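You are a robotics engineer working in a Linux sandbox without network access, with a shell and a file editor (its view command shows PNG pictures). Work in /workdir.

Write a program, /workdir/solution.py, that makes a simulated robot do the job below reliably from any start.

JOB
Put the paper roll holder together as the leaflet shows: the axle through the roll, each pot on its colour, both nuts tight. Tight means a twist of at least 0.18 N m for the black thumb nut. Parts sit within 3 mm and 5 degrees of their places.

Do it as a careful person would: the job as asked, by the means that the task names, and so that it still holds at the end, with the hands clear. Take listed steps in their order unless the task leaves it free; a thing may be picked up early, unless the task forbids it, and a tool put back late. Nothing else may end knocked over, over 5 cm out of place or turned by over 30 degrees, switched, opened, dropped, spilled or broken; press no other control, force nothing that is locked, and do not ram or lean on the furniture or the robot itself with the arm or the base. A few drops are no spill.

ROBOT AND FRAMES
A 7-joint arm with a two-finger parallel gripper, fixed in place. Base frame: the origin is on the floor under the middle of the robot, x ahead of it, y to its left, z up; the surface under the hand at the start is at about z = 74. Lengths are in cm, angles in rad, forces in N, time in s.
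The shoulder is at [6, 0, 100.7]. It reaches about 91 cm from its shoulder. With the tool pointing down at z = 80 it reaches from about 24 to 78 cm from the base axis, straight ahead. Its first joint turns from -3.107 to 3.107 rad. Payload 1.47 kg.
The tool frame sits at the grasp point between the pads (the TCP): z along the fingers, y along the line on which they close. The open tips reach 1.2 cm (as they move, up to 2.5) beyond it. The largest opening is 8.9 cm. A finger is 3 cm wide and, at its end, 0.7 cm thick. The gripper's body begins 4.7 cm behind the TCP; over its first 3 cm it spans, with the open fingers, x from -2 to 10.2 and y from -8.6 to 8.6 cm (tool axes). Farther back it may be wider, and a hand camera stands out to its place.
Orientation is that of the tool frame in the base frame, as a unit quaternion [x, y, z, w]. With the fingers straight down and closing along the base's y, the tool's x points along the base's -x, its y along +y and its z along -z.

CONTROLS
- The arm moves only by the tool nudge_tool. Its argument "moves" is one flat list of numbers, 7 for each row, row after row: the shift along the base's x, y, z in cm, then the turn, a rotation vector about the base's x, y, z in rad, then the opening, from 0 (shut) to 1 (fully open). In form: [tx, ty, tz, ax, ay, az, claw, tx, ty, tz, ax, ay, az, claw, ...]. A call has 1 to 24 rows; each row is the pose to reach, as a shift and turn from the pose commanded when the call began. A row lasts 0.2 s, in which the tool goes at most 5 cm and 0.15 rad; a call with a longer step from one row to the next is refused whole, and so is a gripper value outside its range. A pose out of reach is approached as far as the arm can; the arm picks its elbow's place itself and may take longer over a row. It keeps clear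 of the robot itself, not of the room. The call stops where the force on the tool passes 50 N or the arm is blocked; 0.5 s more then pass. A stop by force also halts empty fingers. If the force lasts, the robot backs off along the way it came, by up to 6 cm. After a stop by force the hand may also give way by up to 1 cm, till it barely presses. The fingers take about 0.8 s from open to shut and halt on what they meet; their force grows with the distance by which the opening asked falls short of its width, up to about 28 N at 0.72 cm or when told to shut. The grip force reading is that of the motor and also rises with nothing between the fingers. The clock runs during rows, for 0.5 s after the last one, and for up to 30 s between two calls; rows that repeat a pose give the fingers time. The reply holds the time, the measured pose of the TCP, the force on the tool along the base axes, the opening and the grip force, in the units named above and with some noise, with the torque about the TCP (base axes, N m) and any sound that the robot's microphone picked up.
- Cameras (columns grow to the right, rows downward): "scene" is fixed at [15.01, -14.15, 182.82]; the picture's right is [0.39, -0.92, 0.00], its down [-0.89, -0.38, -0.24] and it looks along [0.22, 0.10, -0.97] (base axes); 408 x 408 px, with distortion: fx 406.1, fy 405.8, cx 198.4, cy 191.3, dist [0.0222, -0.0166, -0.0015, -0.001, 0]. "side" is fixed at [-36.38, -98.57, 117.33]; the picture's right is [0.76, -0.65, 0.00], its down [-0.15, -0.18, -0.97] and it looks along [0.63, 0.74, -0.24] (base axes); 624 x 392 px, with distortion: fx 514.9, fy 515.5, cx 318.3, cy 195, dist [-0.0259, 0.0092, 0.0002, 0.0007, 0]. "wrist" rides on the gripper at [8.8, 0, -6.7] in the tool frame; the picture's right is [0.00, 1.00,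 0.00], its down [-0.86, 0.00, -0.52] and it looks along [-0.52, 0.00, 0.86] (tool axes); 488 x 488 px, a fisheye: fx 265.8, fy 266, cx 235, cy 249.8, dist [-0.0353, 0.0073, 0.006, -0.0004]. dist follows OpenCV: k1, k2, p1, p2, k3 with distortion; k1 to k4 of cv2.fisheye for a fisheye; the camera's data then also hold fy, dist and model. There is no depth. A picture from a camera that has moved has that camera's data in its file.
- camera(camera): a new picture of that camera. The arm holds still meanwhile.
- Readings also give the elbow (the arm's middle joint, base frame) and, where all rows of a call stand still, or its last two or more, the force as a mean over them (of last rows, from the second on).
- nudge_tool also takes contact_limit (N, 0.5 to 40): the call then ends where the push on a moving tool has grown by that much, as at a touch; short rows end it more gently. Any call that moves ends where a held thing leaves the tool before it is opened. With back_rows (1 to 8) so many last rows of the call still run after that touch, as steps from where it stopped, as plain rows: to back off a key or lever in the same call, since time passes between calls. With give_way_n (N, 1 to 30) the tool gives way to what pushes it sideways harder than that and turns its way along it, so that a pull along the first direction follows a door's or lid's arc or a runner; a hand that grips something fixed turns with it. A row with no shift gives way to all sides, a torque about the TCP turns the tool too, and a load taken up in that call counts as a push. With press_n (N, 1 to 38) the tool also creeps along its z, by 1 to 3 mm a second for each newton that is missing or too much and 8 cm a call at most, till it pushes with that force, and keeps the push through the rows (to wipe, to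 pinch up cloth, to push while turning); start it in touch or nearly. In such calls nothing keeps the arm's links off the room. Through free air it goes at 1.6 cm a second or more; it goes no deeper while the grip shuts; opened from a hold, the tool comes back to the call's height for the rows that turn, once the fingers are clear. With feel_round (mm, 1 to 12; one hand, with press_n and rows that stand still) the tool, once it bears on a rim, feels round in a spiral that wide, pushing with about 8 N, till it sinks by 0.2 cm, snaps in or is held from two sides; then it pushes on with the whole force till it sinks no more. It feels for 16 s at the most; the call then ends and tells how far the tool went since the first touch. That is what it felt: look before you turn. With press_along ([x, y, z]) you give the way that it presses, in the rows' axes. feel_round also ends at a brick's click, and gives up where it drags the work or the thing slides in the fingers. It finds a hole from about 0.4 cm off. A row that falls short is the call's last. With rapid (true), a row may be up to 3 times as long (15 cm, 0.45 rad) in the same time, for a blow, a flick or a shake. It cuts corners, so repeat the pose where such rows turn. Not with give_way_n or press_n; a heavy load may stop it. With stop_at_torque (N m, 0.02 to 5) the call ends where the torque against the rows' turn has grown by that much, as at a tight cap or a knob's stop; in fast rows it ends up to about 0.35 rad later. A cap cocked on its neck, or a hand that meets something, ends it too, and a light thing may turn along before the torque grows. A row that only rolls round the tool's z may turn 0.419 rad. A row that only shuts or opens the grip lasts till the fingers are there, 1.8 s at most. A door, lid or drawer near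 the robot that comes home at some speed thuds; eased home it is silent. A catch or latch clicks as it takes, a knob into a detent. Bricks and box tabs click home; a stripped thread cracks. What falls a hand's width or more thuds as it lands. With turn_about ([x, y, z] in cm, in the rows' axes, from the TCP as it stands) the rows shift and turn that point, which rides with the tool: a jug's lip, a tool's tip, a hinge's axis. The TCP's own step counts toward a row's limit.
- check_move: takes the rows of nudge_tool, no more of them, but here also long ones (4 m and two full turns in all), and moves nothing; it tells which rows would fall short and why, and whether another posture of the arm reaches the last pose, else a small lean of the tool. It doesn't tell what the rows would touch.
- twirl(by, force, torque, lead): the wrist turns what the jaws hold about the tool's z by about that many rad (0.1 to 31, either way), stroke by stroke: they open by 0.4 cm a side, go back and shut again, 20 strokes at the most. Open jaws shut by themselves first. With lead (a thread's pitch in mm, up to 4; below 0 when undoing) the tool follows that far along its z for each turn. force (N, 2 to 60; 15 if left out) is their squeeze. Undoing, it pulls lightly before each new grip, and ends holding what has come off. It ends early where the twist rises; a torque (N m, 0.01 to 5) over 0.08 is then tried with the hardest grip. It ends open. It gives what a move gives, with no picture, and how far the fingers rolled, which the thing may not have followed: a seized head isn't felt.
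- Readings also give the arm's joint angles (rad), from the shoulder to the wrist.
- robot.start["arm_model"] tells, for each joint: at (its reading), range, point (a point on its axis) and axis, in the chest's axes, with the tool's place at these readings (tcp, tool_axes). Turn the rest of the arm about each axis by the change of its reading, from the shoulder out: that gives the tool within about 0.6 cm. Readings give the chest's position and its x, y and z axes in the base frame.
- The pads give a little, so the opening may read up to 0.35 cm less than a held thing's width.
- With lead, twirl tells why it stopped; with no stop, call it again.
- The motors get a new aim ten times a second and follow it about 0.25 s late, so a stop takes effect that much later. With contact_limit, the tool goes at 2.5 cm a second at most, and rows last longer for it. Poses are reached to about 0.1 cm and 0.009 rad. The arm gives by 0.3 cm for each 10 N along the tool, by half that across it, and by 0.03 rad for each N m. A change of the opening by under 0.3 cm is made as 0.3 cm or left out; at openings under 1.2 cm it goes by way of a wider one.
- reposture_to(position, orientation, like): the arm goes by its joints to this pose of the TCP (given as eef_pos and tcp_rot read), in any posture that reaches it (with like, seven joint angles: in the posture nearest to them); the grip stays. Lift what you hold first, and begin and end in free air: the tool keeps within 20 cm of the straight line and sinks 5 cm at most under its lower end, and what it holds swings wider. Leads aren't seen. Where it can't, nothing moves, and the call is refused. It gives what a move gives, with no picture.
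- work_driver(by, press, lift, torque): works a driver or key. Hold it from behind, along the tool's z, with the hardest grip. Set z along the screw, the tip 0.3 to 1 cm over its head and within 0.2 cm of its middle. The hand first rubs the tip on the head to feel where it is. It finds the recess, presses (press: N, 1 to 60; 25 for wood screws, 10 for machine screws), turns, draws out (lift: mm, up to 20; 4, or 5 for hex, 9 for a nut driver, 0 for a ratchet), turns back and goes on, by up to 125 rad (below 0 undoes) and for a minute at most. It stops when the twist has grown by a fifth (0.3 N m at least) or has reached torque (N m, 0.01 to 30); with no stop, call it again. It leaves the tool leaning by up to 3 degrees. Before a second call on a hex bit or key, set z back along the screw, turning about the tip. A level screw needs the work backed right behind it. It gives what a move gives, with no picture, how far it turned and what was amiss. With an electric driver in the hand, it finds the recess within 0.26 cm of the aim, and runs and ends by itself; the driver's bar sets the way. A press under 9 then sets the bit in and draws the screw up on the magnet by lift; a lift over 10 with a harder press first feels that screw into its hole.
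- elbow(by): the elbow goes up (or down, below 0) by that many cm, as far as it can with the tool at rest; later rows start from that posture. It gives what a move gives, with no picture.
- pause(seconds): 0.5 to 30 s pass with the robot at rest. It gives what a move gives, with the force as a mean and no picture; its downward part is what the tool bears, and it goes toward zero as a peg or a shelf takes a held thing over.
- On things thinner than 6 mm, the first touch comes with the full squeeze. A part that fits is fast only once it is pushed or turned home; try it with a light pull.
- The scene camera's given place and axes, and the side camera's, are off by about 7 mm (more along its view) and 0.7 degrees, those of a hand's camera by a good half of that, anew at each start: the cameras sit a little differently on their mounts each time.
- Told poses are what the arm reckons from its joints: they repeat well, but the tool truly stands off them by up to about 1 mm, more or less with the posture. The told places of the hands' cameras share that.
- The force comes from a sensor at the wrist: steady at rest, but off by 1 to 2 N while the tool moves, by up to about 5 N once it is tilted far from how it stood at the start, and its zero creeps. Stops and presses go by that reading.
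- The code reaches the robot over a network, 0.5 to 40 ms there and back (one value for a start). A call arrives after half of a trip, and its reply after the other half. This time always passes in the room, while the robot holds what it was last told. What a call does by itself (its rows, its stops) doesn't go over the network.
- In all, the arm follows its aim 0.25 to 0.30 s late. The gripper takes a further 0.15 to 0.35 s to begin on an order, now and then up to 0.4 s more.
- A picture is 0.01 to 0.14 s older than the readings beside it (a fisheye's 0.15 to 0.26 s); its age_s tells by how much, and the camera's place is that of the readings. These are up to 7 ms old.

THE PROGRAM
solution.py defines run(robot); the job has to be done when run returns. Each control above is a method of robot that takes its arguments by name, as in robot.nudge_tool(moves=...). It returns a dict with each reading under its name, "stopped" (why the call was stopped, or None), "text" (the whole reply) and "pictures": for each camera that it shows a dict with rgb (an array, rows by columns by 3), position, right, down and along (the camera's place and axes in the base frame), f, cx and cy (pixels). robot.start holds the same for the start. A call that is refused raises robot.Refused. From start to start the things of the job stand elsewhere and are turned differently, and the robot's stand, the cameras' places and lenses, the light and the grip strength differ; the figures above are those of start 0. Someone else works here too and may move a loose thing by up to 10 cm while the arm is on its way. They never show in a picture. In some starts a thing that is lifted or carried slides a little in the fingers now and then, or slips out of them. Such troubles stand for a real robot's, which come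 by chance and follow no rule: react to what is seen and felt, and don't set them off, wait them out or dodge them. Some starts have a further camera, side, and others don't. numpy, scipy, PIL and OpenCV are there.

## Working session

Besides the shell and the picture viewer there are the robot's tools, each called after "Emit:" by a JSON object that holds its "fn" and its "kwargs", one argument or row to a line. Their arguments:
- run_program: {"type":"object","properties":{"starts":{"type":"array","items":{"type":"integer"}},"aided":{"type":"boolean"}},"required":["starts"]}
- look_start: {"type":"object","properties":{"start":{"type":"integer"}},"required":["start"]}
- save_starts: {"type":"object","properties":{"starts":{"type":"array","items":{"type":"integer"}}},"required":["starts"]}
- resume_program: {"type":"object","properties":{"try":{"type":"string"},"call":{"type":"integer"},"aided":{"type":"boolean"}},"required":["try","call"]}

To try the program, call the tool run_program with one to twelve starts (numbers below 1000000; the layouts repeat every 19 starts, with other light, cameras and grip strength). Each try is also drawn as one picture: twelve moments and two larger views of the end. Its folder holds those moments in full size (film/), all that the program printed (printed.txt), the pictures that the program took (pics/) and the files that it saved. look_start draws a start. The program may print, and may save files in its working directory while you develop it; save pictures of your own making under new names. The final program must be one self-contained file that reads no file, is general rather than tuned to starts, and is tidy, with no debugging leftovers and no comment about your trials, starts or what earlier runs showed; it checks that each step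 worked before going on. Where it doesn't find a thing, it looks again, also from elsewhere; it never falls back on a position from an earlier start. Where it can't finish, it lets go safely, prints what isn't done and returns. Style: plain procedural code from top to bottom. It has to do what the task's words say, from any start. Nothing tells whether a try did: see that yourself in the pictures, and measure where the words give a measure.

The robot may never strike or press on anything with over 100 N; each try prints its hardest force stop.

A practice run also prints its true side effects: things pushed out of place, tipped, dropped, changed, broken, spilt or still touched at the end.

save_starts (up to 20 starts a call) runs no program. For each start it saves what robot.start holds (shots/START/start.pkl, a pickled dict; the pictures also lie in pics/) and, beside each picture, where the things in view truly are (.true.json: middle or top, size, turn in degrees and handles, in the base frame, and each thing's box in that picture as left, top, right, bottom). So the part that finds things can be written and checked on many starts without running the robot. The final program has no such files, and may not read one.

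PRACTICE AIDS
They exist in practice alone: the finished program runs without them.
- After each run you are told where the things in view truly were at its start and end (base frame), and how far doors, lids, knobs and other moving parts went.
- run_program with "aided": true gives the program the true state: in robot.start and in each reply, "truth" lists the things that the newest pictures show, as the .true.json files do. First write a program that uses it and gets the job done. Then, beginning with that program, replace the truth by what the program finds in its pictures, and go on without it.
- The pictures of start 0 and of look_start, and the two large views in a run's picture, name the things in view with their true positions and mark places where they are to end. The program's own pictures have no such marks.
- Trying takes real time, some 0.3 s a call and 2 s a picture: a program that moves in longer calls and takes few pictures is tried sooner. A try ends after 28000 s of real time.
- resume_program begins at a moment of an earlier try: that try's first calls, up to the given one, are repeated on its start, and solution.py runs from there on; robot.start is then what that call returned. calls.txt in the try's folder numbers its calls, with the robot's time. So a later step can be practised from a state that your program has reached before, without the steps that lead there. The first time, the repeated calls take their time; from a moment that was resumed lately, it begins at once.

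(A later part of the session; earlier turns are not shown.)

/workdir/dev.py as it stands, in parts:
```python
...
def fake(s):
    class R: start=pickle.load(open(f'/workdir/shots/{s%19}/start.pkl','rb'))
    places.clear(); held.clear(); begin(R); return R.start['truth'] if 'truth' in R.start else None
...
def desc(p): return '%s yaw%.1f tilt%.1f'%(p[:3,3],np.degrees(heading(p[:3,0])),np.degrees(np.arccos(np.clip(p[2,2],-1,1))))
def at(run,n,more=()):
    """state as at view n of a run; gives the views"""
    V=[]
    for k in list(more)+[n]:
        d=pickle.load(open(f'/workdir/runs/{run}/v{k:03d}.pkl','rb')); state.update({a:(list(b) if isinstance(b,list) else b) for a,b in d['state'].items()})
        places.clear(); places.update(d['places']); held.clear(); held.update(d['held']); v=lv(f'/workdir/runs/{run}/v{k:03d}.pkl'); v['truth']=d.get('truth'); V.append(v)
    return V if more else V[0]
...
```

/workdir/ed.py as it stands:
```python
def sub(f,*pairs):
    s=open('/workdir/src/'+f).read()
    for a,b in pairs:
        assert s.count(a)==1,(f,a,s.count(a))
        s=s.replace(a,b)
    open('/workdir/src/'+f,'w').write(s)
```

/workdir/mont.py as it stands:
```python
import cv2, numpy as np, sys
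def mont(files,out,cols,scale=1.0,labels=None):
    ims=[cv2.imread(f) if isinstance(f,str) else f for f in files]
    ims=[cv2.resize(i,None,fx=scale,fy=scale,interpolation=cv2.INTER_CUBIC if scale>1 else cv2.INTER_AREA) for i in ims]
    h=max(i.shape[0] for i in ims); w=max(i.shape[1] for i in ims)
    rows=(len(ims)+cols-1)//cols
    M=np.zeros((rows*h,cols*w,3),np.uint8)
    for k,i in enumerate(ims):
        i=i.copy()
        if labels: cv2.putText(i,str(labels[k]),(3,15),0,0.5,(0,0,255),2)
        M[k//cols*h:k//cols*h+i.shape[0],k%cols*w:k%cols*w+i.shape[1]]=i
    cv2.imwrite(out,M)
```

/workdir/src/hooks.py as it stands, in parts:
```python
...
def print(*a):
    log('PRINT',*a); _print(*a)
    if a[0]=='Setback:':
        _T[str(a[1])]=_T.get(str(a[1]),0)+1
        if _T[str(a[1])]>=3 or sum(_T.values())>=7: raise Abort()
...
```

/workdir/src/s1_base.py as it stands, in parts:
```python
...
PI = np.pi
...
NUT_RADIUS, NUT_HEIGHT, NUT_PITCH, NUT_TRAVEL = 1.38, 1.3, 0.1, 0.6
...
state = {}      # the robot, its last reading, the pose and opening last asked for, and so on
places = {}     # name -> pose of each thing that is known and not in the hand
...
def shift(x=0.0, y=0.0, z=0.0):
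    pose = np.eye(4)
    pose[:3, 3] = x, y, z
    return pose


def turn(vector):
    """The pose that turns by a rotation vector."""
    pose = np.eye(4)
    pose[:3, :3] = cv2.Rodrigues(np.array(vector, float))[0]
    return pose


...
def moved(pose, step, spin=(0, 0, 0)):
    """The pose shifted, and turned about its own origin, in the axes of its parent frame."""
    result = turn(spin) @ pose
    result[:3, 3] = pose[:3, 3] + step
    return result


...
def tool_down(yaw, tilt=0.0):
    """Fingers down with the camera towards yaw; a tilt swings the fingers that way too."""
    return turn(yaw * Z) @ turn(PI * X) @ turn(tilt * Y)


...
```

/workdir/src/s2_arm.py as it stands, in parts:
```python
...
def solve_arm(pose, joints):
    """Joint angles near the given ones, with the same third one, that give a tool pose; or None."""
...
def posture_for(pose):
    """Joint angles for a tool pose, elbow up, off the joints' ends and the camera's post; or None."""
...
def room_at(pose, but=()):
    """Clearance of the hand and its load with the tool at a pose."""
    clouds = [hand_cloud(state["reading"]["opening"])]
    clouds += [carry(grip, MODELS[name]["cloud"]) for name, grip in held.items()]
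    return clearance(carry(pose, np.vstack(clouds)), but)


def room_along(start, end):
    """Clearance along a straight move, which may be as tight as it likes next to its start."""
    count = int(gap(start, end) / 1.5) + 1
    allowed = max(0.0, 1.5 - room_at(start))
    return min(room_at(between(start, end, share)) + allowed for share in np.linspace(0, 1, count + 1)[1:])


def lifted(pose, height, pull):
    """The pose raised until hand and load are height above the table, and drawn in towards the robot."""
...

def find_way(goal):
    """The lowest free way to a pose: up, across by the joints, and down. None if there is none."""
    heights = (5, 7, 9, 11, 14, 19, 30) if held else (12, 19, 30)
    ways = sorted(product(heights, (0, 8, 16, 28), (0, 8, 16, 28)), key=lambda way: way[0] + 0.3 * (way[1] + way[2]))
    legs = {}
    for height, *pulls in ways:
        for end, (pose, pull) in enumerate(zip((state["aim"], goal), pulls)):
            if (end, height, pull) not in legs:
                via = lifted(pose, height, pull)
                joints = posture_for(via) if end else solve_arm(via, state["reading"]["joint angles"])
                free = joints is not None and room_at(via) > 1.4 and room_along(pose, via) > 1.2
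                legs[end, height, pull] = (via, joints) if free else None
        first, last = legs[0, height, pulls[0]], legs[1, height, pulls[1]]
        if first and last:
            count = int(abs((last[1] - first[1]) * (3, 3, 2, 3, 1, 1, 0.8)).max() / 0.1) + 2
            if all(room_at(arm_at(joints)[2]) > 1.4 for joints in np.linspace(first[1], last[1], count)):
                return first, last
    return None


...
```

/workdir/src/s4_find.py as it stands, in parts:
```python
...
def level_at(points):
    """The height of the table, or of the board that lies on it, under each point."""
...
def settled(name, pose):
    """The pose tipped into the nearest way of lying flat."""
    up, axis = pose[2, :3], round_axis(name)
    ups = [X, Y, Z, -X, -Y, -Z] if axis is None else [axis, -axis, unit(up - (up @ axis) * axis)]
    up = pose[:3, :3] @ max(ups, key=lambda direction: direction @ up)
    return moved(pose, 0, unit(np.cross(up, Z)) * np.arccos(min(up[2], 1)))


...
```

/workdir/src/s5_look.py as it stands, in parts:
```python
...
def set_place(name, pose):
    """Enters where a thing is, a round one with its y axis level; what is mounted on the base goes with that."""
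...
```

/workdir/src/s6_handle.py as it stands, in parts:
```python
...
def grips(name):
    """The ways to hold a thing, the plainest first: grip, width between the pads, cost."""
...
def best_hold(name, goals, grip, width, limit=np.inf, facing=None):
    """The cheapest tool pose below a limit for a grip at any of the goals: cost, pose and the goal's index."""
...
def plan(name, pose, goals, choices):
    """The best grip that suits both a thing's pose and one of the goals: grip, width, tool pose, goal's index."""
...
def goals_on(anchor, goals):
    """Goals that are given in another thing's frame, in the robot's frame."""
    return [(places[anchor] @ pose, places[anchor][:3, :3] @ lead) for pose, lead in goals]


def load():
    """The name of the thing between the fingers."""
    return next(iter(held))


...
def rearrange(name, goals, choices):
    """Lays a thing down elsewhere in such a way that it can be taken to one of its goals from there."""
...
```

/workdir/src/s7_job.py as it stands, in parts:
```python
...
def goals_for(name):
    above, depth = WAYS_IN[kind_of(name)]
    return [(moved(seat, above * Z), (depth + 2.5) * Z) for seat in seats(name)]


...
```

```bash
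cd /workdir; cat src/s7_job.py src/hooks.py; cat dev.py t20.py t21.py
```

```text
# ---------------------------------------------------------------- the steps of the leaflet
# Each step looks at how its part lies, does the next thing that is needed, and tells
# whether it found the part finished.

# How far above its seat a part is brought, and how deep its seat is from there.
WAYS_IN = {"pot": (0, RECESS_DEPTH), "cheek": (0, SLOT_DEPTH), "roll": (0, NOTCH_DEPTH + 0.4),
           "bar": (0.65, STUD_HEIGHT - WASHER - 0.65), "nut": (NUT_TRAVEL, 0.32)}
SAG = CORE_RADIUS - AXLE_RADIUS


def seats(name):
    """The free places on the base where a part belongs."""
    kind = kind_of(name)
    axle = CHEEK_HEIGHT - SLOT_DEPTH - NOTCH_DEPTH + AXLE_RADIUS
    poses = {
        "pot": [shift(x, RECESS_Y, POT_HEIGHT / 2 - RECESS_DEPTH) for colour, x in RECESS_X.items() if colour in name],
        "cheek": [turn(half * Z) @ shift(-SLOT_X, 0, CHEEK_HEIGHT / 2 - SLOT_DEPTH) for half in (0, PI)],
        "axle": [shift(z=axle)],
        "roll": [shift(z=axle - SAG)],
        "bar": [shift(0, STUD_Y, WASHER + BAR_THICK / 2)],
        "nut": [shift(x, STUD_Y, WASHER + BAR_THICK + NUT_HEIGHT / 2) for x in (-STUD_X, STUD_X)],
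    }.get(kind, [])
    twins = [places[other] for other in state["mounted"] if kind_of(other) == kind]
    return [pose for pose in poses if all(gap(places["base"] @ pose, twin) > 2 for twin in twins)]


def goals_for(name):
    above, depth = WAYS_IN[kind_of(name)]
    return [(moved(seat, above * Z), (depth + 2.5) * Z) for seat in seats(name)]


def seat_under(name, within=(0.3, 0.3, 0.3)):
    """The seat in which a part sits, true within so much along the base's axes; None if it sits in none."""
    pose = inverse(places["base"]) @ places[name]
    for seat in seats(name):
        twist = min(length(turn_of(inverse(seat @ way) @ pose)) for way in symmetries(name))
        if twist < 0.16 and length((pose - seat)[:3, 3] / within) < 1:
            return seat
    return None


def take(name, anchor, goals, choices):
    """Picks a part up in a grip that suits a goal. If there is none, it only lays it down better and tells so."""
    ends = goals_on(anchor, goals)
    way = plan(name, places[name], ends, choices)
    if way is None:
        rearrange(name, ends, choices)
    else:
        pick(name, *way[:3])
    return way is not None


def sink(tool):
    """Lowers the load into its seat and feels round for that if it bears too soon; else lifts it again."""
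    hover, depth = state["aim"], WAYS_IN[kind_of(load())][1]
    first = lower(tool, depth)
    if min(0.3, 0.5 * depth) < first < depth + 1.2:
        follow([state["aim"]] * 3, press_n=12, feel_round=3, press_along=[0, 0, -1])
    last = tool_pose()[2, 3] - tool[2, 3]
    if holding() and (last < min(0.6 * depth, 1.0) or first - last > 0.75 * depth):
        return True
    move_by((hover - state["aim"])[2, 3] * Z, 0.5)
    return False


def mount(name):
    """Sets a pot, a cheek or the bar into its seat."""
    locate(name)
    if seat_under(name) is not None:
        return True
    if take(name, "base", goals_for(name), grips(name)):
        if not any(sink(bring("base", goals_for(name))) for _ in range(3)):
            raise Stuck("the %s does not go into its seat" % name)
        release()
    return False


def axle_in(roll, views, reach):
    """The axle's pose in a roll, by the ends that stick out; None if none shows."""
    starts = [moved(roll @ shift(x), -SAG * Z) for x in np.arange(-reach, reach + 0.1, 0.3)]
    pose, _, merit = best_fit("axle", starts, views, (1, 0.1, 0.1, 0.001, 0.003, 0.003), 0, roll)
    return pose if merit > 2 else None


def axle_offset():
    """How far along the roll the axle's middle is from the roll's; infinite unless it lies in the core."""
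    pose = inverse(places["roll"]) @ places["axle"]
    return pose[0, 3] if length(pose[1:3, 3]) < 0.7 and abs(pose[0, 0]) > 0.99 else np.inf


def find_axle():
    """Measures where the axle is, in the roll or outside it."""
    if "axle" not in places or state["threaded"]:
        views = []
        for side in (-1, 1):
            views += look_at(carry(places["roll"], side * AXLE_LENGTH / 2 * X), 1, 18, ["axle"])
        recheck("roll", views)
        pose = axle_in(places["roll"], views, 12)
        if pose is not None:
            return set_place("axle", pose)
    state["threaded"] = False
    return locate("axle")


def feed_axle():
    """Leads the axle half way into the roll."""
    goals = [(turn(half * Z) @ shift(0.2 - ROLL_LENGTH / 2), -14.2 * np.cos(half) * X) for half in (0, PI)]
    if not take("axle", "roll", goals, grips("axle")):
        return False
    for y, z in ((0, 0), (0, 0.2), (0, -0.2), (0.2, 0), (-0.2, 0), (0, 0.4), (0, -0.4)):
        tool = bring("roll", goals)
        hover, roll = state["aim"], places["roll"]
        aside = roll[:3, :3] @ (0, y, z)
        stopped = move(moved(hover, aside)) or move(moved(between(hover, tool, 0.27), aside), 0.3, contact_limit=2.5)
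        if not stopped and recheck("roll", [take_view()]) and gap(roll, places["roll"]) < 0.5:
            if not move(tool, 0.8, contact_limit=4):
                state["threaded"] = True
                release()
                return True
        if not holding():
            break
        move(hover, 1.0)
    raise Stuck("the axle does not go into the roll")


def push_axle():
    """Pushes the axle to the middle of the roll with a corner of the shut fingers."""
    offset = axle_offset()
    end = places["roll"] @ turn((offset > 0) * PI * Z) @ shift(-AXLE_LENGTH / 2, 0, -SAG - 0.1)
    lead = -(abs(offset) + 1.5) * end[:3, 0]
    for pitch, way in product((0, 0.25, 0.5), (1, -1)):
        tool = end @ tool_down((way < 0) * PI, way * pitch) @ shift(-1.5 * way, 0, -tip_reach(0))
        if strain("axle", tool, 0, lead) < np.inf:
            set_opening(0)
            if travel(moved(tool, lead + 4 * Z)) and not move(moved(tool, lead), 0.5, contact_limit=5):
                move(tool, 0.5, contact_limit=5)
                move_by(0.6 * unit(lead))
                places["axle"] = moved(places["axle"], abs(offset) * end[:3, 0])
                state["threaded"] = True
                move_by(6 * Z)
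                return
    raise Stuck("there is no way to push the axle in")


def hang_roll():
    """Lowers the held roll so that the axle's ends go into the cheeks, and slides it to the middle."""
    for _ in range(3):
        tool = bring("base", goals_for("roll"))
        view = take_view()
        axle = axle_in(view["tool"] @ held["roll"], [view], 1.2)
        if axle is not None:
            held["axle"] = inverse(view["tool"]) @ axle
        offset = (inverse(places["base"]) @ tool @ held["axle"])[0, 3]
        if abs(offset) > 0.75:
            break
        aside = np.clip(offset, -0.5, 0.5) * places["base"][:3, 0]
        if not move_by(-aside) and sink(moved(tool, -aside)):
            move_by(SAG * Z)
            move_by(aside, 0.15, contact_limit=4)
            move_by(-SAG * Z, 0.1, contact_limit=3)
            state["hangs"] += 1
            return release()
    raise Stuck("the axle does not go into the cheeks")


def mount_roll(name):
    """Puts the axle through the roll and hangs both in the cheeks, the roll in the middle."""
    locate(name)
    if seat_under(name, (1.2, 0.35, 0.35)) is None:
        find_axle()
    else:
        set_place("axle", places["base"] @ seats("axle")[0])
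        if abs(axle_offset()) < 0.1 + 0.15 * state["hangs"]:
            state["mounted"].append("axle")
            return True
    offset = abs(axle_offset())
    if offset < 0.55 or seat_under("axle") is not None:
        if take(name, "base", goals_for(name), grips(name)):
            hang_roll()
    elif offset < ROLL_LENGTH / 2 + 1 or feed_axle():
        push_axle()
    return False


def free_turn(spot):
    """The tool's pose over a spot with the last joint at zero, and the widest free range of that joint."""
    tool = shift(*spot) @ tool_down(bearing(shift(*spot)))
    joints = posture_for(tool)
    if joints is None:
        raise Stuck("a stud is out of reach")
    tool = tool @ turn(-joints[6] * Z)
    hand = hand_cloud(2 * NUT_RADIUS + 2 * PLAY)
    widest, angles = [0.0], []
    for angle in np.linspace(-2.7, 2.7, 28):
        free = clearance(carry(tool @ turn(angle * Z), hand), NUTS + ["base", "bar"]) > 0.5
        angles = angles + [angle] if free else []
        widest = max(widest, angles, key=len)
    return tool, widest[0], widest[-1]


def roll_to(angle, **options):
    """Turns the tool about its own axis until the last joint has an angle; gives the turn and why it stopped."""
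    start, before = state["aim"], state["reading"]["joint angles"][6]
    steps = np.linspace(0, angle - before, int(abs(angle - before) / 0.38) + 2)[1:]
    stopped = follow([start @ turn(step * Z) for step in steps], **options)
    return state["reading"]["joint angles"][6] - before, stopped


def start_nut(name):
    """Sets the held nut on a stud and turns it until its thread holds against a light pull.

    The thread takes from one side only: a nut that slides down the stud is upside down.
    """
    goals = goals_for(name)
    which = best_hold(name, goals_on("base", goals), held[name], state["width"])[2] or 0
    loose = 0
    for _ in range(4):
        tool, first, last = free_turn(carry(places["base"] @ goals[which][0], 1.5 * Z))
        tool = bring("base", [goals[which]], (tool @ turn(first * Z))[:3, 0])
        if tool[2, 2] > -0.997 or abs(held[name][0, 3]) > 0.3:
            break
        hover, unloaded = state["aim"], state["reading"]["contact_force"][2]
        if sink(tool):
            roll_to(last, stop_at_torque=0.12)
            for _ in range(9):
                move_by(0.05 * Z)
                if state["reading"]["contact_force"][2] < unloaded - 2:
                    move_by(-0.08 * Z)
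                    return set_place(name, state["aim"] @ held.pop(name))
            move_by((hover - state["aim"])[2, 3] * Z, 0.5)
            loose += 1
        if loose == 2 and holding():
            state["grip"] = held[name] = held[name] @ turn(PI * X)
            raise Stuck("the %s is upside down" % name)
    raise Stuck("the %s does not catch the thread" % name)


def screw_down(name):
    """Runs the nut between the fingers down its stud, stroke by stroke, and tightens it."""
    _, first, last = free_turn(state["aim"][:3, 3] - NUT_TRAVEL * Z)
    turned, total, stopped = 0.0, 0.0, None
    while not stopped and total < 3 * PI * NUT_TRAVEL / NUT_PITCH:
        set_opening(2 * NUT_RADIUS + 2 * PLAY)
        move_by(-turned * NUT_PITCH / (2 * PI) * Z, contact_limit=3)
        if roll_to(first)[1] or set_opening(0) < NUT_RADIUS:
            break
        turned, stopped = roll_to(last, stop_at_torque=0.12)
        total += max(turned, 1)
    if total >= 3 * PI * NUT_TRAVEL / NUT_PITCH and not stopped:
        places[name] = places[name] @ turn(PI * X)
    for torque in (0.27, 0.22, 0.19) if stopped else ():
        set_opening(2 * NUT_RADIUS + 2 * PLAY)
        roll_to((first + last) / 2)
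        command("twirl", None, by=1.2, lead=10 * NUT_PITCH, torque=torque)
        if "torque asked for" in state["reading"]["text"]:
            state["tight"].append(name)
            break
    set_opening(2 * NUT_RADIUS + 2 * PLAY)
    move_by(STAND_OFF * Z, 1.5)


def mount_nut(name):
    """Screws a nut onto a stud until it is tight."""
    locate(name)
    if name in state["tight"] and seat_under(name) is not None:
        return True
    straight = grips(name)[:1]
    seat = seat_under(name, (0.5, 0.5, NUT_TRAVEL + 0.1))
    if seat is not None:
        height = straight[0][0][2, 3] + places[name][2, 3]
        tool, first, last = free_turn([*(places["base"] @ seat)[:2, 3], height])
        tool = tool @ turn((first + last) / 2 * Z)
        set_opening(2 * NUT_RADIUS + 2 * PLAY)
        if not travel(moved(tool, STAND_OFF * Z)) or move(tool, 0.5, contact_limit=5):
            raise Stuck("there is no way to the %s" % name)
    elif take(name, "base", goals_for(name), straight):
        start_nut(name)
    else:
        return False
    screw_down(name)
    return False


def work(names, step):
    """Repeats a step on each of some parts until it is finished; after a mishap the next part has its turn."""
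    queue = [name for name in names if name not in state["mounted"]]
    queue.sort(key=lambda name: places[name][2, 2] if name in places else 2)
    for _ in range(10 + 5 * len(queue)):
        if not queue:
            return
        try:
            if step(queue[0]):
                state["mounted"].append(queue.pop(0))
        except (Stuck, state["robot"].Refused) as trouble:
            print("Setback:", trouble)
            free_hand()
            locate("base")
            queue.append(queue.pop(0))
    if queue:
        raise Stuck("giving up on the " + " and the ".join(queue))


def inspect():
    """Looks the work over, and strikes from the mounted parts those that no longer show where they were."""
    views = look_at(places["base"][:3, 3], 3, 30)
    recheck("base", views)
    for name in [name for name in state["mounted"] if name != "axle"]:
        if best_fit(name, [places[name]], views, (0.1, 0.1, 0.1, 0.01, 0.01, 0.01), 0)[1] < 0.35:
            state["mounted"].remove(name)
    if "roll" not in state["mounted"]:
        state["mounted"].remove("axle")


def run(robot):
    begin(robot)
    parts = POTS + CHEEKS + ["axle", "roll", "bar"] + NUTS
    try:
        survey()
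        for last in (False, True):
            work(POTS, mount)
            work(CHEEKS, mount)
            work(["roll"], mount_roll)
            work(["bar"], mount)
            work(NUTS, mount_nut)
            if not last:
                inspect()
    except (Stuck, robot.Refused) as trouble:
        print("Stopped:", trouble)
        free_hand()
    move(lifted(state["aim"], 20, 8))
    missing = [name for name in parts if name not in state["mounted"]]
    print("Not done: " + ", ".join(missing) if missing else "The paper roll holder is put together.")


np.set_printoptions(precision=2,suppress=True,linewidth=200)
import pickle,time as _time,traceback as _tb
LOG=open('log.txt','w'); _n=[0,0]; _T={}
def log(*a):
    LOG.write('[%d t%.0f c%.0f] '%(_n[1],state['reading']['time'],_time.process_time())+' '.join(str(x) for x in a)+'\n'); LOG.flush()
def desc(p): return '%s yaw%.1f tilt%.1f'%(p[:3,3],np.degrees(heading(p[:3,0])),np.degrees(np.arccos(np.clip(p[2,2],-1,1))))
def tdesc(t): return '%s hd%.0f lean%.0f'%(t[:3,3],np.degrees(heading(t[:3,0])),np.degrees(np.arccos(-t[2,2].clip(-1,1))))
_KEY={'base':'holder base','leaflet':'leaflet','bar':'guide bar','roll':'drawing','axle':'axle','board':'board','cheek':'cheek','nut':'nut'}
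def terr(n,p):
    T=[t for t in state.get('truth') or [] if (n.split()[0]+' crayon' if 'pot' in n else _KEY[kind_of(n)]) in t['name']]
    if not T: return ''
    t=min(T,key=lambda t:length(np.array(t['centre'])-p[:3,3]))
    return 'ERR%s y%s t%s'%(p[:3,3]-t['centre'],t['yaw'],t['tilt'])
_command=command
def command(control,aim,**a):
    s=_command(control,aim,**a); _n[1]+=1; r=state['reading']
    LOG.write('   . %d %s %s t%.0f %s F%s M%s w%.2f j%.2f %s\n'%(_n[1],control,{k:v for k,v in a.items() if k not in('moves','position','like','orientation')} or '',r['time'],np.array(r['eef_pos']),np.array(r['contact_force']),np.array(r['moment']),r['opening'],r['joint angles'][6],(r['stopped'] or '')+(' || '+r['text'].split('chest axes')[-1][55:600].replace('\n',' | ') if control=='twirl' or 'feel_round' in a or 'sound' in r['text'] or 'microphone' in r['text'] else ''))); LOG.flush(); return s
def take_view():
    state["reading"] = state["robot"].pause(seconds=0.5)
    r=state["robot"].camera(camera="wrist"); _n[1]+=2
    d=dict(state['reading']); d.update(r); d.update(places=dict(places),held=dict(held),state={k:(list(v) if isinstance(v,list) else v) for k,v in state.items() if k not in('robot','reading','truth')},mount=state['mount'],table=state['table'],calibrated=state['calibrated'])
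    pickle.dump(d,open('v%03d.pkl'%_n[0],'wb')); LOG.write('   . %d view v%03d\n'%(_n[1],_n[0])); _n[0]+=1
    state['truth']=r.get('truth')
    return make_view(r["pictures"]["wrist"], tool_pose(), state["reading"]["opening"])
def _wrap(name,after=None,before=None):
    f=globals()[name]
    def g(*a,**k):
        if before: before(*a,**k)
        r=f(*a,**k)
        if after: after(r,*a,**k)
        return r
    globals()[name]=g
def _snap(tag):
    pickle.dump(dict(places=dict(places),held=dict(held),state={k:v for k,v in state.items() if k not in('robot','reading','truth')}),open('state%04d.pkl'%_n[1],'wb')); log('==== STEP',tag)
_last={}
_wrap('refine',lambda r,n,*a,**k:_last.update(share=r[1]))
_wrap('survey',lambda r:[log('survey',n,desc(p)) for n,p in places.items()])
_wrap('measure',lambda r,n,g:log('measure',n,r,'%.2f'%_last.get('share',0),*((desc(places[n]),terr(n,places[n])) if r else (desc(g),))))
_wrap('recheck',lambda r,n,v:log(' recheck',n,r,desc(places[n]),terr(n,places[n])) if n in('base','roll') or not r else 0)
_wrap('regauge',lambda r,v:log(' regauge',load(),held[load()][:3,3],terr(load(),v['tool']@held[load()])))
_wrap('pick',None,lambda n,g,w,t:log('pick',n,w,g[:3,3],tdesc(t)))
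_wrap('bring',lambda r,*a,**k:log('brought',load(),tdesc(r)))
_wrap('lower',lambda r,*a:log('lower short %.2f'%r))
_wrap('sink',lambda r,*a:log('sink',r))
_wrap('travel',lambda r,g:0 if r else log(' travel failed',tdesc(g)))
_wrap('axle_in',lambda r,roll,*a:log('axle_in',None if r is None else ((inverse(roll)@r)[:3,3],terr('axle',r))))
_wrap('free_turn',lambda r,*a:log('free_turn',r[1:]))
for _f in ('rearrange','free_hand','release','inspect','feed_axle','push_axle','screw_down'): _wrap(_f,None,lambda *a,_f=_f:log(_f,*a[:1]))
for _f in ('mount','mount_roll','mount_nut'): _wrap(_f,lambda r,n:log('DONE',n) if r else 0,_snap)
_print=print
class Abort(Exception): pass
def print(*a):
    log('PRINT',*a); _print(*a)
    if a[0]=='Setback:':
        _T[str(a[1])]=_T.get(str(a[1]),0)+1
        if _T[str(a[1])]>=3 or sum(_T.values())>=7: raise Abort()
def _limit(n):
    _T2[n]=_T2.get(n,0)+1
    if _T2[n]>10 or state['reading']['time']>LIMIT: raise Abort()
_T2={}; LIMIT=2800
for _f in ('mount','mount_roll','mount_nut'): _wrap(_f,None,_limit)
_wrap('rather',lambda r,a,b,m:log('  slid? %.2f %.2f'%(a[1],b[1])) if held and sys._getframe(2).f_code.co_name=='regauge' else 0)
import sys
_work=work
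def work(names,step):
    try: _work(names,step)
    except Abort:
        log('ABORT step',names); _print('ABORT step',names); _T.clear(); _T2[0]=_T2.get(0,0)+1
        if _T2[0]>1 or state['reading']['time']>LIMIT: raise
        free_hand(); state['mounted']+=[n for n in names if n not in state['mounted'] and n in places]
_run=run
def run(robot):
    try: _run(robot)
    except Abort: log('ABORT'); _print('ABORT')
    except Exception: log(_tb.format_exc()); raise
import sys,pickle,glob,json,time,os
from mont import mont
for f in sorted(glob.glob('/workdir/src/s[1-9]_*.py')): exec(compile(open(f).read(),f,'exec'))
np.set_printoptions(precision=2,suppress=True,linewidth=200)
def fake(s):
    class R: start=pickle.load(open(f'/workdir/shots/{s%19}/start.pkl','rb'))
    places.clear(); held.clear(); begin(R); return R.start['truth'] if 'truth' in R.start else None
def truth(s):
    d={}
    for f in sorted(glob.glob(f'/workdir/shots/{s%19}/pics/*.true.json')):
        for t in json.load(open(f))['things']: d[(t['name'],tuple(t['centre']))]=t
    return list(d.values())
def lv(f):
    r=pickle.load(open(f,'rb')); state['reading']=r; v=make_view(r['pictures']['wrist'],tool_pose(),r['opening']); v['rgb']=r['pictures']['wrist']['rgb']; v['file']=f; return v
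def draw(v,names=None,s=1,crop=None,poses=None):
    im=cv2.resize(v['rgb'][...,::-1],None,fx=s,fy=s,interpolation=cv2.INTER_CUBIC); K=poses or known_in(v); U=[]
    for n in names or K:
        e,uv,nn=edges_in(v,n,K[n],False); U.append(uv)
        for u in (uv+.5)*s-.5: cv2.circle(im,(int(round(u[0])),int(round(u[1]))),0 if s<2 else 1,(255,0,255),-1)
    if crop:
        U=np.vstack(U) if sum(map(len,U)) else np.array([[244,244]]); c=(U.min(0)+U.max(0))/2*s; im=cv2.getRectSubPix(im,(crop,crop),(round(c[0]),round(c[1])))
    return im
def desc(p): return '%s yaw%.1f tilt%.1f'%(p[:3,3],np.degrees(heading(p[:3,0])),np.degrees(np.arccos(np.clip(p[2,2],-1,1))))
def at(run,n,more=()):
    """state as at view n of a run; gives the views"""
    V=[]
    for k in list(more)+[n]:
        d=pickle.load(open(f'/workdir/runs/{run}/v{k:03d}.pkl','rb')); state.update({a:(list(b) if isinstance(b,list) else b) for a,b in d['state'].items()})
        places.clear(); places.update(d['places']); held.clear(); held.update(d['held']); v=lv(f'/workdir/runs/{run}/v{k:03d}.pkl'); v['truth']=d.get('truth'); V.append(v)
    return V if more else V[0]
def tru(v,key): return [(t['centre'],t['yaw'],t['tilt']) for t in v['truth'] if key in t['name']]
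def raw(v,s=1): return cv2.resize(v['rgb'][...,::-1],None,fx=s,fy=s,interpolation=cv2.INTER_CUBIC)
from dev import *
import dev
d=pickle.load(open(sys.argv[1],'rb')); places.update(d['places']); state.update(d['state']); 
state['reading']={'opening':6.0}
n=sys.argv[2]; print(desc(places[n]),places[n][2,:3])
G=goals_on('base',goals_for(n))
dev.pick=lambda n,g,w,t:print('pick',w,g[:3,3],desc(t)); dev.put_down=lambda a,e:print('put',a,desc(places[a]@e[0][0]),(places[a]@e[0][0])[2,:3])
t0=time.time(); rearrange(n,G,grips(n)); print(time.time()-t0)
from dev import *
fake(45); v=at('018_start45',17); state['aim']=v['tool']; print(desc(v['tool']),room_at(v['tool']))
def parts(pose):
    cl=carry(pose,np.vstack([hand_cloud(state['reading']['opening'])]+[carry(g,MODELS[n]['cloud']) for n,g in held.items()]))
    return {n:round(float(distance_to(n,p,cl).min()),1) for n,p in places.items() if distance_to(n,p,cl).min()<3}
print(parts(v['tool']))
for h in (5,7,9,11,14,19,30):
    for pull in (0,8,16,28):
        via=lifted(state['aim'],h,pull); j=solve_arm(via,state['reading']['joint angles'])
        print(h,pull,j is not None,'%.1f %.1f'%(room_at(via),room_along(state['aim'],via)),parts(via))
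print(state['reading']['joint angles'])
```

```bash
cd /workdir; export OMP_NUM_THREADS=1; python3 t21.py; grep -v '^   \. ' runs/018_start45/log.txt | sed -n 1,50p | cut -c1-200
```

```text
[ 65.41 -18.35  81.88] yaw6.1 tilt150.1 1.1660061083399882
{'leaflet': 1.9}
5 0 True 1.2 1.5 {'leaflet': 1.9}
5 8 True 0.7 0.3 {'leaflet': 1.4, 'first cheek': 2.7}
5 16 True -0.8 -0.5 {'first cheek': -0.8}
5 28 True -0.5 -0.5 {'first cheek': 2.2, 'second cheek': -0.5}
7 0 True 1.2 1.5 {'leaflet': 1.9}
7 8 True 1.3 0.5 {'leaflet': 2.0, 'first cheek': 2.7}
7 16 True -0.8 -0.5 {'first cheek': -0.8}
7 28 True 0.2 -0.5 {'first cheek': 2.2, 'second cheek': 0.2}
9 0 True 1.2 1.5 {'leaflet': 1.9}
9 8 True 1.9 0.6 {'leaflet': 2.6, 'first cheek': 2.8}
9 16 True 0.2 -0.3 {'first cheek': 0.2}
9 28 True 1.1 -0.5 {'first cheek': 2.3, 'second cheek': 1.1}
11 0 True 1.2 1.5 {'leaflet': 1.9}
11 8 True 2.5 0.5 {}
11 16 True 1.8 0.5 {'first cheek': 1.8}
11 28 True 2.2 -0.4 {'second cheek': 2.2}
14 0 True 1.2 1.5 {'leaflet': 1.9}
14 8 True 2.8 0.7 {}
14 16 True 3.3 0.6 {}
14 28 True 4.8 0.3 {}
19 0 True 1.4 1.5 {'leaflet': 2.1}
19 8 True 2.8 0.8 {}
19 16 True 3.3 0.6 {}
19 28 True 5.5 0.5 {}
30 0 False 2.3 1.5 {}
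30 8 True 3.4 1.0 {}
30 16 True 6.1 0.8 {}
30 28 True 10.0 0.7 {}
[-0.461, 0.941, 0.003, 1.082, 0.431, 1.438, -0.689]
[48 t94 c104] survey base [46.31 13.84 76.27] yaw-86.4 tilt0.2
[48 t94 c104] survey leaflet [71.99  8.25 74.28] yaw-3.6 tilt0.1
[48 t94 c104] survey bar [47.09 39.23 77.13] yaw177.0 tilt0.0
[48 t94 c104] survey roll [47.86 54.37 78.05] yaw-3.1 tilt0.0
[48 t94 c104] survey roll board [47.53 47.23 75.77] yaw177.0 tilt0.0
[48 t94 c104] survey axle [47.54 46.28 77.57] yaw177.0 tilt0.0
[48 t94 c104] survey parts board [ 44.03 -23.08  75.77] yaw-0.1 tilt0.0
[48 t94 c104] survey red pot [ 47.47 -43.11  76.47] yaw95.5 tilt90.0
[48 t94 c104] survey yellow pot [ 66.29 -17.38  76.47] yaw-174.0 tilt90.0
[48 t94 c104] survey green pot [ 31.02 -24.14  78.59] yaw-156.1 tilt0.0
[48 t94 c104] survey blue pot [ 66.77 -33.72  76.47] yaw-178.1 tilt90.0
[48 t94 c104] survey first cheek [ 50.1  -15.57  78.87] yaw-90.1 tilt0.0
[48 t94 c104] survey second cheek [ 39.08 -15.54  78.89] yaw-90.3 tilt0.1
[48 t94 c104] survey first nut [ 49.65 -27.59  76.42] yaw-38.9 tilt0.0
[48 t94 c104] survey second nut [ 38.41 -35.05  76.43] yaw-141.1 tilt0.0
[48 t94 c104] ==== STEP yellow pot
[71 t155 c107] measure yellow pot True 0.93 [ 66.22 -17.35  76.49] yaw-173.8 tilt90.5 ERR[-0.08  0.05 -0.01] y-84.0 t91
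[71 t155 c107] rearrange yellow pot
[71 t155 c115] pick yellow pot 5.0 [1.  0.  1.6] [ 65.33 -18.25  77.89] hd6 lean30
[84 t178 c115]  regauge yellow pot [0.93 0.04 1.6 ] ERR[-0.07  0.   -0.04] y-84.0 t90
[84 t178 c117]  travel failed [42.3  17.18 83.43] hd34 lean0
[84 t178 c117] PRINT Setback: the yellow pot did not get to its place
[84 t178 c117] free_hand
[84 t178 c119]  travel failed [42.3  17.18 83.43] hd34 lean0
[84 t178 c121]  travel failed [42.55 13.19 83.43] hd34 lean0
[84 t178 c123]  travel failed [ 65.37 -18.34  81.89] hd6 lean30
[85 t188 c123] release
[95 t201 c125] measure base True 0.96 [46.31 13.83 76.25] yaw-86.4 tilt0.2 ERR[-0.09  0.03  0.15] y-86.0 t0
[95 t201 c125] ==== STEP blue pot
[118 t239 c132] measure blue pot True 0.79 [ 66.77 -33.67  76.49] yaw-178.1 tilt90.3 ERR[-0.03  0.03 -0.01] y92.0 t90
[118 t239 c132] rearrange blue pot
[118 t239 c138] pick blue pot 5.0 [-0.8 -0.   0.3] [ 67.57 -33.64  76.78] hd2 lean0
[131 t261 c139]  regauge blue pot [-0.82  0.06  0.29] ERR[-0.07  0.    0.08] y92.0 t90
[137 t274 c144]  regauge blue pot [-0.82  0.04  0.32] ERR[-0.04 -0.04  0.07] y124.0 t91
[137 t274 c144]  recheck base True [46.35 13.81 76.25] yaw-86.4 tilt0.1 ERR[-0.05  0.01  0.15] y-86.0 t0
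[138 t275 c144] brought blue pot [43.77 18.11 79.12] hd34 lean0
[140 t278 c144] lower short -0.07
[140 t278 c144] release
[142 t282 c144] ==== STEP blue pot
[149 t289 c145]  recheck base True [46.33 13.8  76.25] yaw-86.4 tilt0.1 ERR[-0.07  0.    0.15] y-86.0 t0
[160 t315 c156] measure blue pot True 0.76 [43.15 17.61 78.77] yaw-146.2 tilt90.3 ERR[-0.05  0.01  0.07] y124.0 t90
[160 t315 c157] pick blue pot 5.0 [-0.69 -0.    1.5 ] [44.28 18.36 79.71] hd34 lean30
[173 t329 c157]  regauge blue pot [-0.63  0.03  1.56] ERR[-0.02 -0.04  0.06] y124.0 t91
[179 t336 c158]  regauge blue pot [-0.61  0.04  1.55] ERR[-0.03 -0.   -0.  ] y97.0 t1
[179 t336 c158]  recheck base True [46.3  13.85 76.25] yaw-86.3 tilt0.1 ERR[-0.1   0.05  0.15] y-86.0 t0
[180 t338 c158] brought blue pot [53.69  3.33 79.37] hd34 lean59
[182 t342 c158] lower short 0.04
[182 t342 c158] sink True
[182 t342 c158] release
[184 t345 c158] ==== STEP blue pot
```

```bash
cd /workdir; export OMP_NUM_THREADS=1; cat ed.py; python3 - <<'E'
from ed import sub
sub('s2_arm.py',
('''def find_way(goal):
    """The lowest free way''','''def way_up(pose, height, pull):
    """The upper end of a free straight way up from a pose, and the joints there; None if there is none."""
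    for aside in (0 * X, X, -X, Y, -Y) if height > 12 else (0 * X,):
        via = moved(lifted(pose, height, pull), 4 * aside)
        if room_at(via) > 1.4 and room_along(pose, via) > 1.2:
            joints = solve_arm(via, state["reading"]["joint angles"]) if pose is state["aim"] else posture_for(via)
            return None if joints is None else (via, joints)
    return None


def find_way(goal):
    """The lowest free way'''),
('''                via = lifted(pose, height, pull)
                joints = posture_for(via) if end else solve_arm(via, state["reading"]["joint angles"])
                free = joints is not None and room_at(via) > 1.4 and room_along(pose, via) > 1.2
                legs[end, height, pull] = (via, joints) if free else None
''','''                legs[end, height, pull] = way_up(pose, height, pull)
'''))
E
cat > t21.py <<'E'
from dev import *
fake(45); v=at('018_start45',17); state['aim']=v['tool']; print(desc(v['tool']),room_at(v['tool']))
g=shift(42.3,17.18,83.43)@tool_down(np.radians(34))
t0=time.time(); w=find_way(g); print(time.time()-t0, w and [desc(x[0]) for x in w])
E
python3 t21.py; ls runs/018_start57 | grep state | tr '\n' ' '; grep -v '^   \. ' runs/018_start57/log.txt | grep -n 'STEP.*nut'; for s in 49 34 5 65; do echo $s;  grep -v '^   \. ' runs/018_start$s/log.txt | grep 'nut' | cut -c1-170 | head -30; done
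```

```text
def sub(f,*pairs):
    s=open('/workdir/src/'+f).read()
    for a,b in pairs:
        assert s.count(a)==1,(f,a,s.count(a))
        s=s.replace(a,b)
    open('/workdir/src/'+f,'w').write(s)
[ 65.41 -18.35  81.88] yaw6.1 tilt150.1 1.1660061083399882
1.4541053771972656 ['[ 50.12 -17.63  91.9 ] yaw6.1 tilt150.1', '[42.3  17.18 92.07] yaw34.0 tilt180.0']
state0048.pkl state0097.pkl state0138.pkl state0147.pkl state0179.pkl state0186.pkl state0219.pkl state0226.pkl state0248.pkl state0298.pkl state0305.pkl state0337.pkl state0344.pkl state0373.pkl state0381.pkl state0429.pkl state0487.pkl state0534.pkl state0541.pkl state0570.pkl state0577.pkl state0621.pkl state0717.pkl state0842.pkl state0849.pkl state0880.pkl state0911.pkl state0942.pkl state0973.pkl state1004.pkl 180:[577 t926 c285] ==== STEP first nut
194:[621 t988 c297] ==== STEP second nut
223:[717 t1111 c314] ==== STEP first nut
235:[842 t1300 c319] ==== STEP first nut
239:[849 t1307 c321] ==== STEP second nut
248:[880 t1348 c324] ==== STEP second nut
257:[911 t1383 c328] ==== STEP second nut
266:[942 t1418 c331] ==== STEP second nut
275:[973 t1453 c334] ==== STEP second nut
284:[1004 t1487 c338] ==== STEP second nut
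49
[49 t97 c121] survey first nut [54.86  2.65 76.44] yaw-111.9 tilt0.0
[49 t97 c121] survey second nut [52.72 -4.01 74.07] yaw-4.4 tilt64.2
[597 t1090 c409] ==== STEP second nut
[607 t1110 c417] measure second nut True 0.55 [53.1  -4.99 74.77] yaw100.8 tilt12.4 ERR[-0.    0.01  0.17] y19.0 t180
[607 t1110 c417] rearrange second nut
[607 t1110 c417] pick second nut 2.76 [0.  0.  2.1] [53.12 -5.08 76.87] hd-79 lean3
[621 t1134 c419]  regauge second nut [-0.1   0.04  2.22] ERR[-0.14  0.13 -0.02] y19.0 t180
[625 t1140 c419]  regauge second nut [-0.13  0.04  2.25] ERR[-0.15 -0.11 -0.06] y106.0 t180
[626 t1141 c420] brought second nut [47.61 11.55 79.03] hd8 lean3
[630 t1147 c420] ==== STEP second nut
[640 t1157 c423] measure second nut True 0.79 [47.57 11.51 76.45] yaw133.0 tilt0.0 ERR[0.07 0.01 0.05] y107.0 t180
[640 t1157 c424] pick second nut 2.76 [0.  0.  2.1] [47.57 11.51 78.55] hd13 lean0
[653 t1175 c424]  regauge second nut [-0.1   0.04  2.13] ERR[-0.11 -0.08 -0.01] y107.0 t180
[656 t1180 c425]  regauge second nut [-0.14  0.03  2.12] ERR[ 0.09  0.06 -0.02] y-74.0 t180
[657 t1182 c425] brought second nut [31.37 23.3  80.74] hd-168 lean0
[674 t1206 c426]  regauge second nut [-0.11  0.03  2.11] ERR[ 0.09 -0.   -0.06] y-67.0 t180
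[675 t1207 c427] brought second nut [31.4  23.31 80.73] hd-168 lean0
[692 t1231 c428]  regauge second nut [-0.15  0.04  2.13] ERR[ 0.16  0.08 -0.02] y-67.0 t180
[693 t1232 c428] brought second nut [31.38 23.3  80.75] hd-168 lean0
[706 t1248 c428] PRINT Setback: the second nut does not catch the thread
[709 t1252 c428]  regauge second nut [-0.1   0.02  2.13] ERR[-0.11 -0.1  -0.03] y109.0 t180
[710 t1254 c429] brought second nut [47.48 11.51 78.91] hd8 lean0
[722 t1269 c430] ==== STEP first nut
[733 t1284 c435] measure first nut True 0.84 [54.84  2.59 76.56] yaw82.3 tilt8.3 ERR[ 0.04 -0.01  0.16] y150.0 t0
[733 t1284 c436] pick first nut 2.76 [0.  0.  2.1] [54.88  2.9  78.64] hd82 lean8
[747 t1306 c438]  regauge first nut [-0.3   0.05  2.33] ERR[ 0.02 -0.25 -0.14] y150.0 t0
[751 t1314 c439]  regauge first nut [-0.32  0.04  2.36] ERR[ 0.3   0.13 -0.19] y-100.0 t4
[752 t1315 c439] brought first nut [30.99 23.2  80.94] hd-168 lean5
[752 t1315 c439] PRINT Setback: the first nut does not catch the thread
[757 t1323 c440]  regauge first nut [-0.33  0.06  2.42] ERR[-0.29 -0.06 -0.26] y76.0 t3
34
[49 t95 c132] survey first nut [ 33.47 -18.27  76.44] yaw79.5 tilt0.0
[463 t749 c239] ==== STEP first nut
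[474 t763 c241] measure first nut True 0.94 [ 33.48 -18.31  76.45] yaw11.8 tilt0.0 ERR[ 0.08 -0.01  0.05] y-123.0 t0
[474 t763 c241] pick first nut 2.76 [0.  0.  2.1] [ 33.48 -18.31  78.55] hd-33 lean0
[487 t780 c244]  regauge first nut [-0.3   0.03  2.86] ERR[-0.28  0.11 -0.74] y-123.0 t0
[491 t787 c246]  regauge first nut [-0.3   0.03  2.86] ERR[ 0.53 -0.43 -0.49] y49.0 t25
[492 t790 c246] brought first nut [38.45 -7.96 81.08] hd139 lean25
[492 t790 c246] PRINT Setback: the first nut does not catch the thread
[496 t795 c249]  regauge first nut [-0.3   0.03  2.86] ERR[-0.15  0.14 -0.78] y-151.0 t5
[497 t798 c249] brought first nut [ 37.52 -35.96  80.26] hd-61 lean5
[510 t818 c251] ==== STEP second nut
[531 t862 c270]  recheck first nut False [ 37.48 -35.94  77.08] yaw119.4 tilt30.1 ERR[-0.22  0.36  0.68] y-151.0 t0
[531 t862 c273] measure second nut True 0.76 [ 37.55 -36.01  75.74] yaw133.5 tilt90.0 ERR[-0.15  0.29 -0.66] y-151.0 t0
[531 t862 c273] rearrange second nut
[531 t862 c278] PRINT Setback: there is no room to take hold of the second nut
[541 t886 c280] ==== STEP first nut
[552 t903 c282] measure first nut False 0.00 [ 37.48 -35.94  77.08] yaw119.4 tilt30.1
[583 t973 c324] measure first nut False 0.00 [26.29 -5.3  74.5 ] yaw86.1 tilt124.9
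[619 t1072 c375] measure first nut False 0.11 [61.44 16.89 75.36] yaw8.4 tilt90.0
[631 t1094 c386] measure first nut False 0.17 [ 52.36 -13.5   74.63] yaw-5.9 tilt0.0
[666 t1172 c470] measure first nut False 0.00 [ 26.09 -33.38  75.61] yaw-144.2 tilt63.3
[679 t1197 c479] measure first nut False 0.00 [22.66 34.39 75.41] yaw-60.4 tilt69.9
[692 t1221 c486] measure first nut False 0.00 [ 25.17 -25.62  75.36] yaw128.0 tilt90.0
[692 t1221 c486] PRINT Setback: the first nut is not to be seen
[701 t1241 c488] ==== STEP second nut
[712 t1258 c492] measure second nut True 0.85 [ 37.75 -36.33  76.45] yaw13.6 tilt0.0 ERR[ 0.05 -0.03  0.05] y-151.0 t0
[712 t1258 c493] pick second nut 2.76 [0.  0.  2.1] [ 37.75 -36.33  78.55] hd-46 lean0
[725 t1275 c493]  regauge second nut [-0.02  0.02  2.11] ERR[-0.07  0.02  0.02] y-151.0 t0
[729 t1281 c494]  regauge second nut [0.01 0.02 2.05] ERR[-0.02  0.03  0.06] y35.0 t0
[730 t1283 c494] brought second nut [39.53 -8.9  80.67] hd139 lean0
5
[81 t96 c220] survey first nut [24.69 28.44 75.33] yaw-119.1 tilt106.8
[81 t96 c220] survey second nut [ 26.19 -23.48  75.39] yaw-109.3 tilt90.0
[173 t297 c289]  recheck second nut False [ 26.19 -23.48  75.39] yaw-109.3 tilt90.0 ERR[-1.61 13.62  0.79] y-31.0 t180
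[499 t816 c399] ==== STEP first nut
[509 t834 c408] measure first nut False 0.00 [24.69 28.44 75.33] yaw-119.1 tilt106.8
[526 t887 c440] measure first nut True 0.52 [42.29 20.37 77.99] yaw66.3 tilt76.0 ERR[ 5.39 54.67  1.59] y-54.0 t0
[526 t887 c440] rearrange first nut
[526 t887 c440] PRINT Setback: there is no room to take hold of the first nut
[533 t900 c442] ==== STEP second nut
[543 t912 c451] measure second nut False 0.00 [ 26.19 -23.48  75.39] yaw-109.3 tilt90.0
[566 t964 c469] measure second nut True 0.83 [ 27.67 -37.13  74.79] yaw102.9 tilt0.0 ERR[-0.13 -0.03  0.19] y-31.0 t180
[566 t964 c469] pick second nut 2.76 [0.  0.  2.1] [ 27.67 -37.13  76.89] hd-62 lean0
[572 t972 c469] PRINT Setback: the second nut has moved
[582 t984 c471] ==== STEP first nut
[592 t998 c478] measure first nut False 0.00 [42.29 20.37 77.99] yaw66.3 tilt76.0
[616 t1054 c509] measure first nut False 0.00 [ 38.66 -12.01  75.39] yaw74.0 tilt90.0
[626 t1070 c517] measure first nut False 0.00 [ 47.49 -11.53  75.39] yaw131.3 tilt90.0
[649 t1125 c545] measure first nut False 0.26 [50.28 22.97 75.51] yaw-5.1 tilt51.7
[696 t1232 c631] measure first nut True 0.95 [ 36.9  -34.36  76.65] yaw120.1 tilt0.0 ERR[-0.   -0.06  0.25] y-54.0 t0
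[696 t1232 c632] pick first nut 2.76 [0.  0.  2.1] [ 36.9  -34.36  78.75] hd-45 lean0
[709 t1245 c632]  regauge first nut [-0.    0.04  2.17] ERR[-0.1  -0.04  0.14] y-54.0 t0
[713 t1252 c633]  regauge first nut [0.03 0.03 2.19] ERR[0.04 0.01 0.11] y138.0 t0
[714 t1254 c633] brought first nut [51.56 -5.77 80.82] hd148 lean0
[719 t1262 c633] screw_down first nut
[759 t1356 c634] ==== STEP first nut
[766 t1363 c635] measure first nut True 0.81 [51.46 -5.8  78.18] yaw-8.6 tilt0.0 ERR[-0.04 -0.    0.18] y122.0 t0
[766 t1363 c635] DONE first nut
[766 t1363 c635] ==== STEP second nut
[777 t1379 c637] measure second nut True 0.86 [ 27.72 -37.13  74.84] yaw117.0 tilt0.0 ERR[-0.08 -0.03  0.24] y-31.0 t180
[777 t1379 c637] pick second nut 2.76 [0.  0.  2.1] [ 27.72 -37.13  76.94] hd-63 lean0
65
[50 t98 c139] survey first nut [ 29.22 -32.87  75.56] yaw-131.1 tilt55.1
[50 t98 c139] survey second nut [ 30.82 -10.49  75.38] yaw-13.8 tilt90.0
[414 t719 c264] ==== STEP second nut
[424 t731 c272] measure second nut True 0.53 [ 30.81 -10.46  75.38] yaw-15.3 tilt90.0 ERR[ 0.01  0.04 -0.02] y76.0 t90
[424 t731 c272] rearrange second nut
[424 t731 c276] pick second nut 2.76 [-1.1   0.    1.95] [ 29.61 -10.66  77.27] hd165 lean15
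[437 t756 c277]  regauge second nut [-1.06  0.06  1.89] ERR[0.13 0.09 0.1 ] y76.0 t90
[442 t766 c278]  regauge second nut [-1.11  0.01  1.91] ERR[-0.04  0.01 -0.11] y-113.0 t30
[443 t768 c278] brought second nut [ 41.32 -27.77  79.33] hd-5 lean60
[447 t774 c278] ==== STEP second nut
[458 t787 c279] measure second nut True 0.87 [ 41.83 -27.81  76.47] yaw-96.7 tilt0.0 ERR[ 0.03 -0.01  0.07] y-115.0 t0
[458 t787 c279] pick second nut 2.76 [0.  0.  2.1] [ 41.83 -27.81  78.57] hd-37 lean0
[471 t803 c280]  regauge second nut [-0.03  0.02  2.06] ERR[-0.08 -0.02  0.01] y-115.0 t0
[475 t809 c281]  regauge second nut [-0.02  0.04  2.01] ERR[0.01 0.03 0.12] y80.0 t0
[476 t811 c281] brought second nut [39.29  1.42 80.63] hd159 lean0
[481 t819 c281] screw_down second nut
[524 t924 c281] ==== STEP second nut
[531 t932 c283] measure second nut True 0.87 [39.3   1.38 78.11] yaw14.7 tilt0.0 ERR[-0.   -0.02  0.11] y67.0 t0
[531 t932 c283] DONE second nut
[531 t932 c283] ==== STEP first nut
[542 t948 c288] measure first nut True 0.76 [ 29.18 -32.9   75.5 ] yaw-132.2 tilt56.2 ERR[ 0.08 -0.    0.1 ] y177.0 t57
[542 t948 c289] rearrange first nut
[542 t948 c289] pick first nut 2.76 [0.  0.  2.1] [ 28.56 -33.59  77.38] hd-132 lean26
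[548 t959 c289] PRINT Setback: the first nut has moved
[558 t974 c291] ==== STEP first nut
[570 t991 c294] measure first nut True 0.89 [ 29.17 -32.91  75.52] yaw-131.1 tilt56.6 ERR[ 0.07 -0.01  0.12] y177.0 t57
[570 t991 c294] rearrange first nut
[570 t991 c295] pick first nut 2.76 [0.  0.  2.1] [ 28.55 -33.61  77.4 ] hd-131 lean27
[576 t999 c295] PRINT Setback: the first nut has moved
[586 t1014 c297] ==== STEP first nut
```

```bash
cd /workdir; export OMP_NUM_THREADS=1; cat > t28.py <<'E'
from dev import *
import dev
for run,st,n in (('018_start57','0849','second nut'),('018_start49','0630','second nut'),('018_start5','0766','second nut')):
    fake(int(run.split('start')[1]))
    d=pickle.load(open(f'runs/{run}/state{st}.pkl','rb')); places.update(d['places']); state.update(d['state']); 
    state['reading']={'opening':6.0}
    p=places[n]; print(run,desc(p))
    places[n]=shift(*p[:3,3])@turn(PI*X)
    G=goals_on('base',goals_for(n))
    def pk(n,g,w,t):
        print('  pick',w,g[:3,3],'lean %.0f'%np.degrees(np.arccos(-t[2,2]))); state['g']=g; state['w']=w
    def pd(a,e):
        c,tool,which=best_hold(n,goals_on(a,e),state['g'],state['w']) 
        pose=tool@state['g']
        print('  put',a,desc(pose),'lean %.0f'%np.degrees(np.arccos(-tool[2,2])))
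        pose=settled(n,pose); pose[2,3]=level_at(pose[None,:3,3])[0]+(NUT_HEIGHT/2 if abs(pose[2,2])>.5 else NUT_RADIUS); set_place(n,pose)
    dev.pick=pk; dev.put_down=pd
    for k in range(4):
        t0=time.time()
        if plan(n,places[n],G,grips(n)[:1]): print('  straight OK'); break
        rearrange(n,G,grips(n)); print('  %.1fs'%(time.time()-t0))
E
python3 t28.py
```

```text
018_start57 [ 30.57 -28.95  76.51] yaw141.3 tilt0.1
  pick 2.76 [-1.2   0.    2.15] lean 60
  put parts board [ 42.67 -29.19  77.66] yaw138.0 tilt90.1 lean 30
  5.8s
  pick 2.76 [0.  0.  2.1] lean 30
  put parts board [ 42.67 -29.19  77.72] yaw-31.5 tilt45.1 lean 15
  0.4s
  pick 2.76 [0.  0.  2.1] lean 30
  put parts board [ 42.67 -29.19  77.72] yaw-31.5 tilt45.1 lean 15
  0.4s
  pick 2.76 [0.  0.  2.1] lean 30
  put parts board [ 42.67 -29.19  77.72] yaw-31.5 tilt45.1 lean 15
  0.4s
018_start49 [47.39 11.47 76.49] yaw148.7 tilt0.1
  pick 2.76 [-1.2   0.    2.15] lean 60
  put parts board [47.39 11.47 77.62] yaw148.7 tilt90.0 lean 30
  4.6s
  pick 2.76 [0.  0.  2.1] lean 30
  put parts board [47.39 11.47 77.67] yaw8.2 tilt45.0 lean 15
  0.2s
  pick 2.76 [0.  0.  2.1] lean 30
  put parts board [47.39 11.47 77.67] yaw8.2 tilt45.0 lean 15
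  0.2s
  pick 2.76 [0.  0.  2.1] lean 30
  put parts board [47.39 11.47 77.67] yaw8.2 tilt45.0 lean 15
  0.2s
018_start5 [ 27.67 -37.13  74.79] yaw102.9 tilt0.0Traceback (most recent call last):
  File "/workdir/t28.py", line 21, in <module>
    rearrange(n,G,grips(n)); print('  %.1fs'%(time.time()-t0))
    ~~~~~~~~~^^^^^^^^^^^^^^
  File "/workdir/src/s6_handle.py", line 249, in rearrange
    raise Stuck("there is no room to take hold of the %s" % name)
dev.Stuck: there is no room to take hold of the second nut
```

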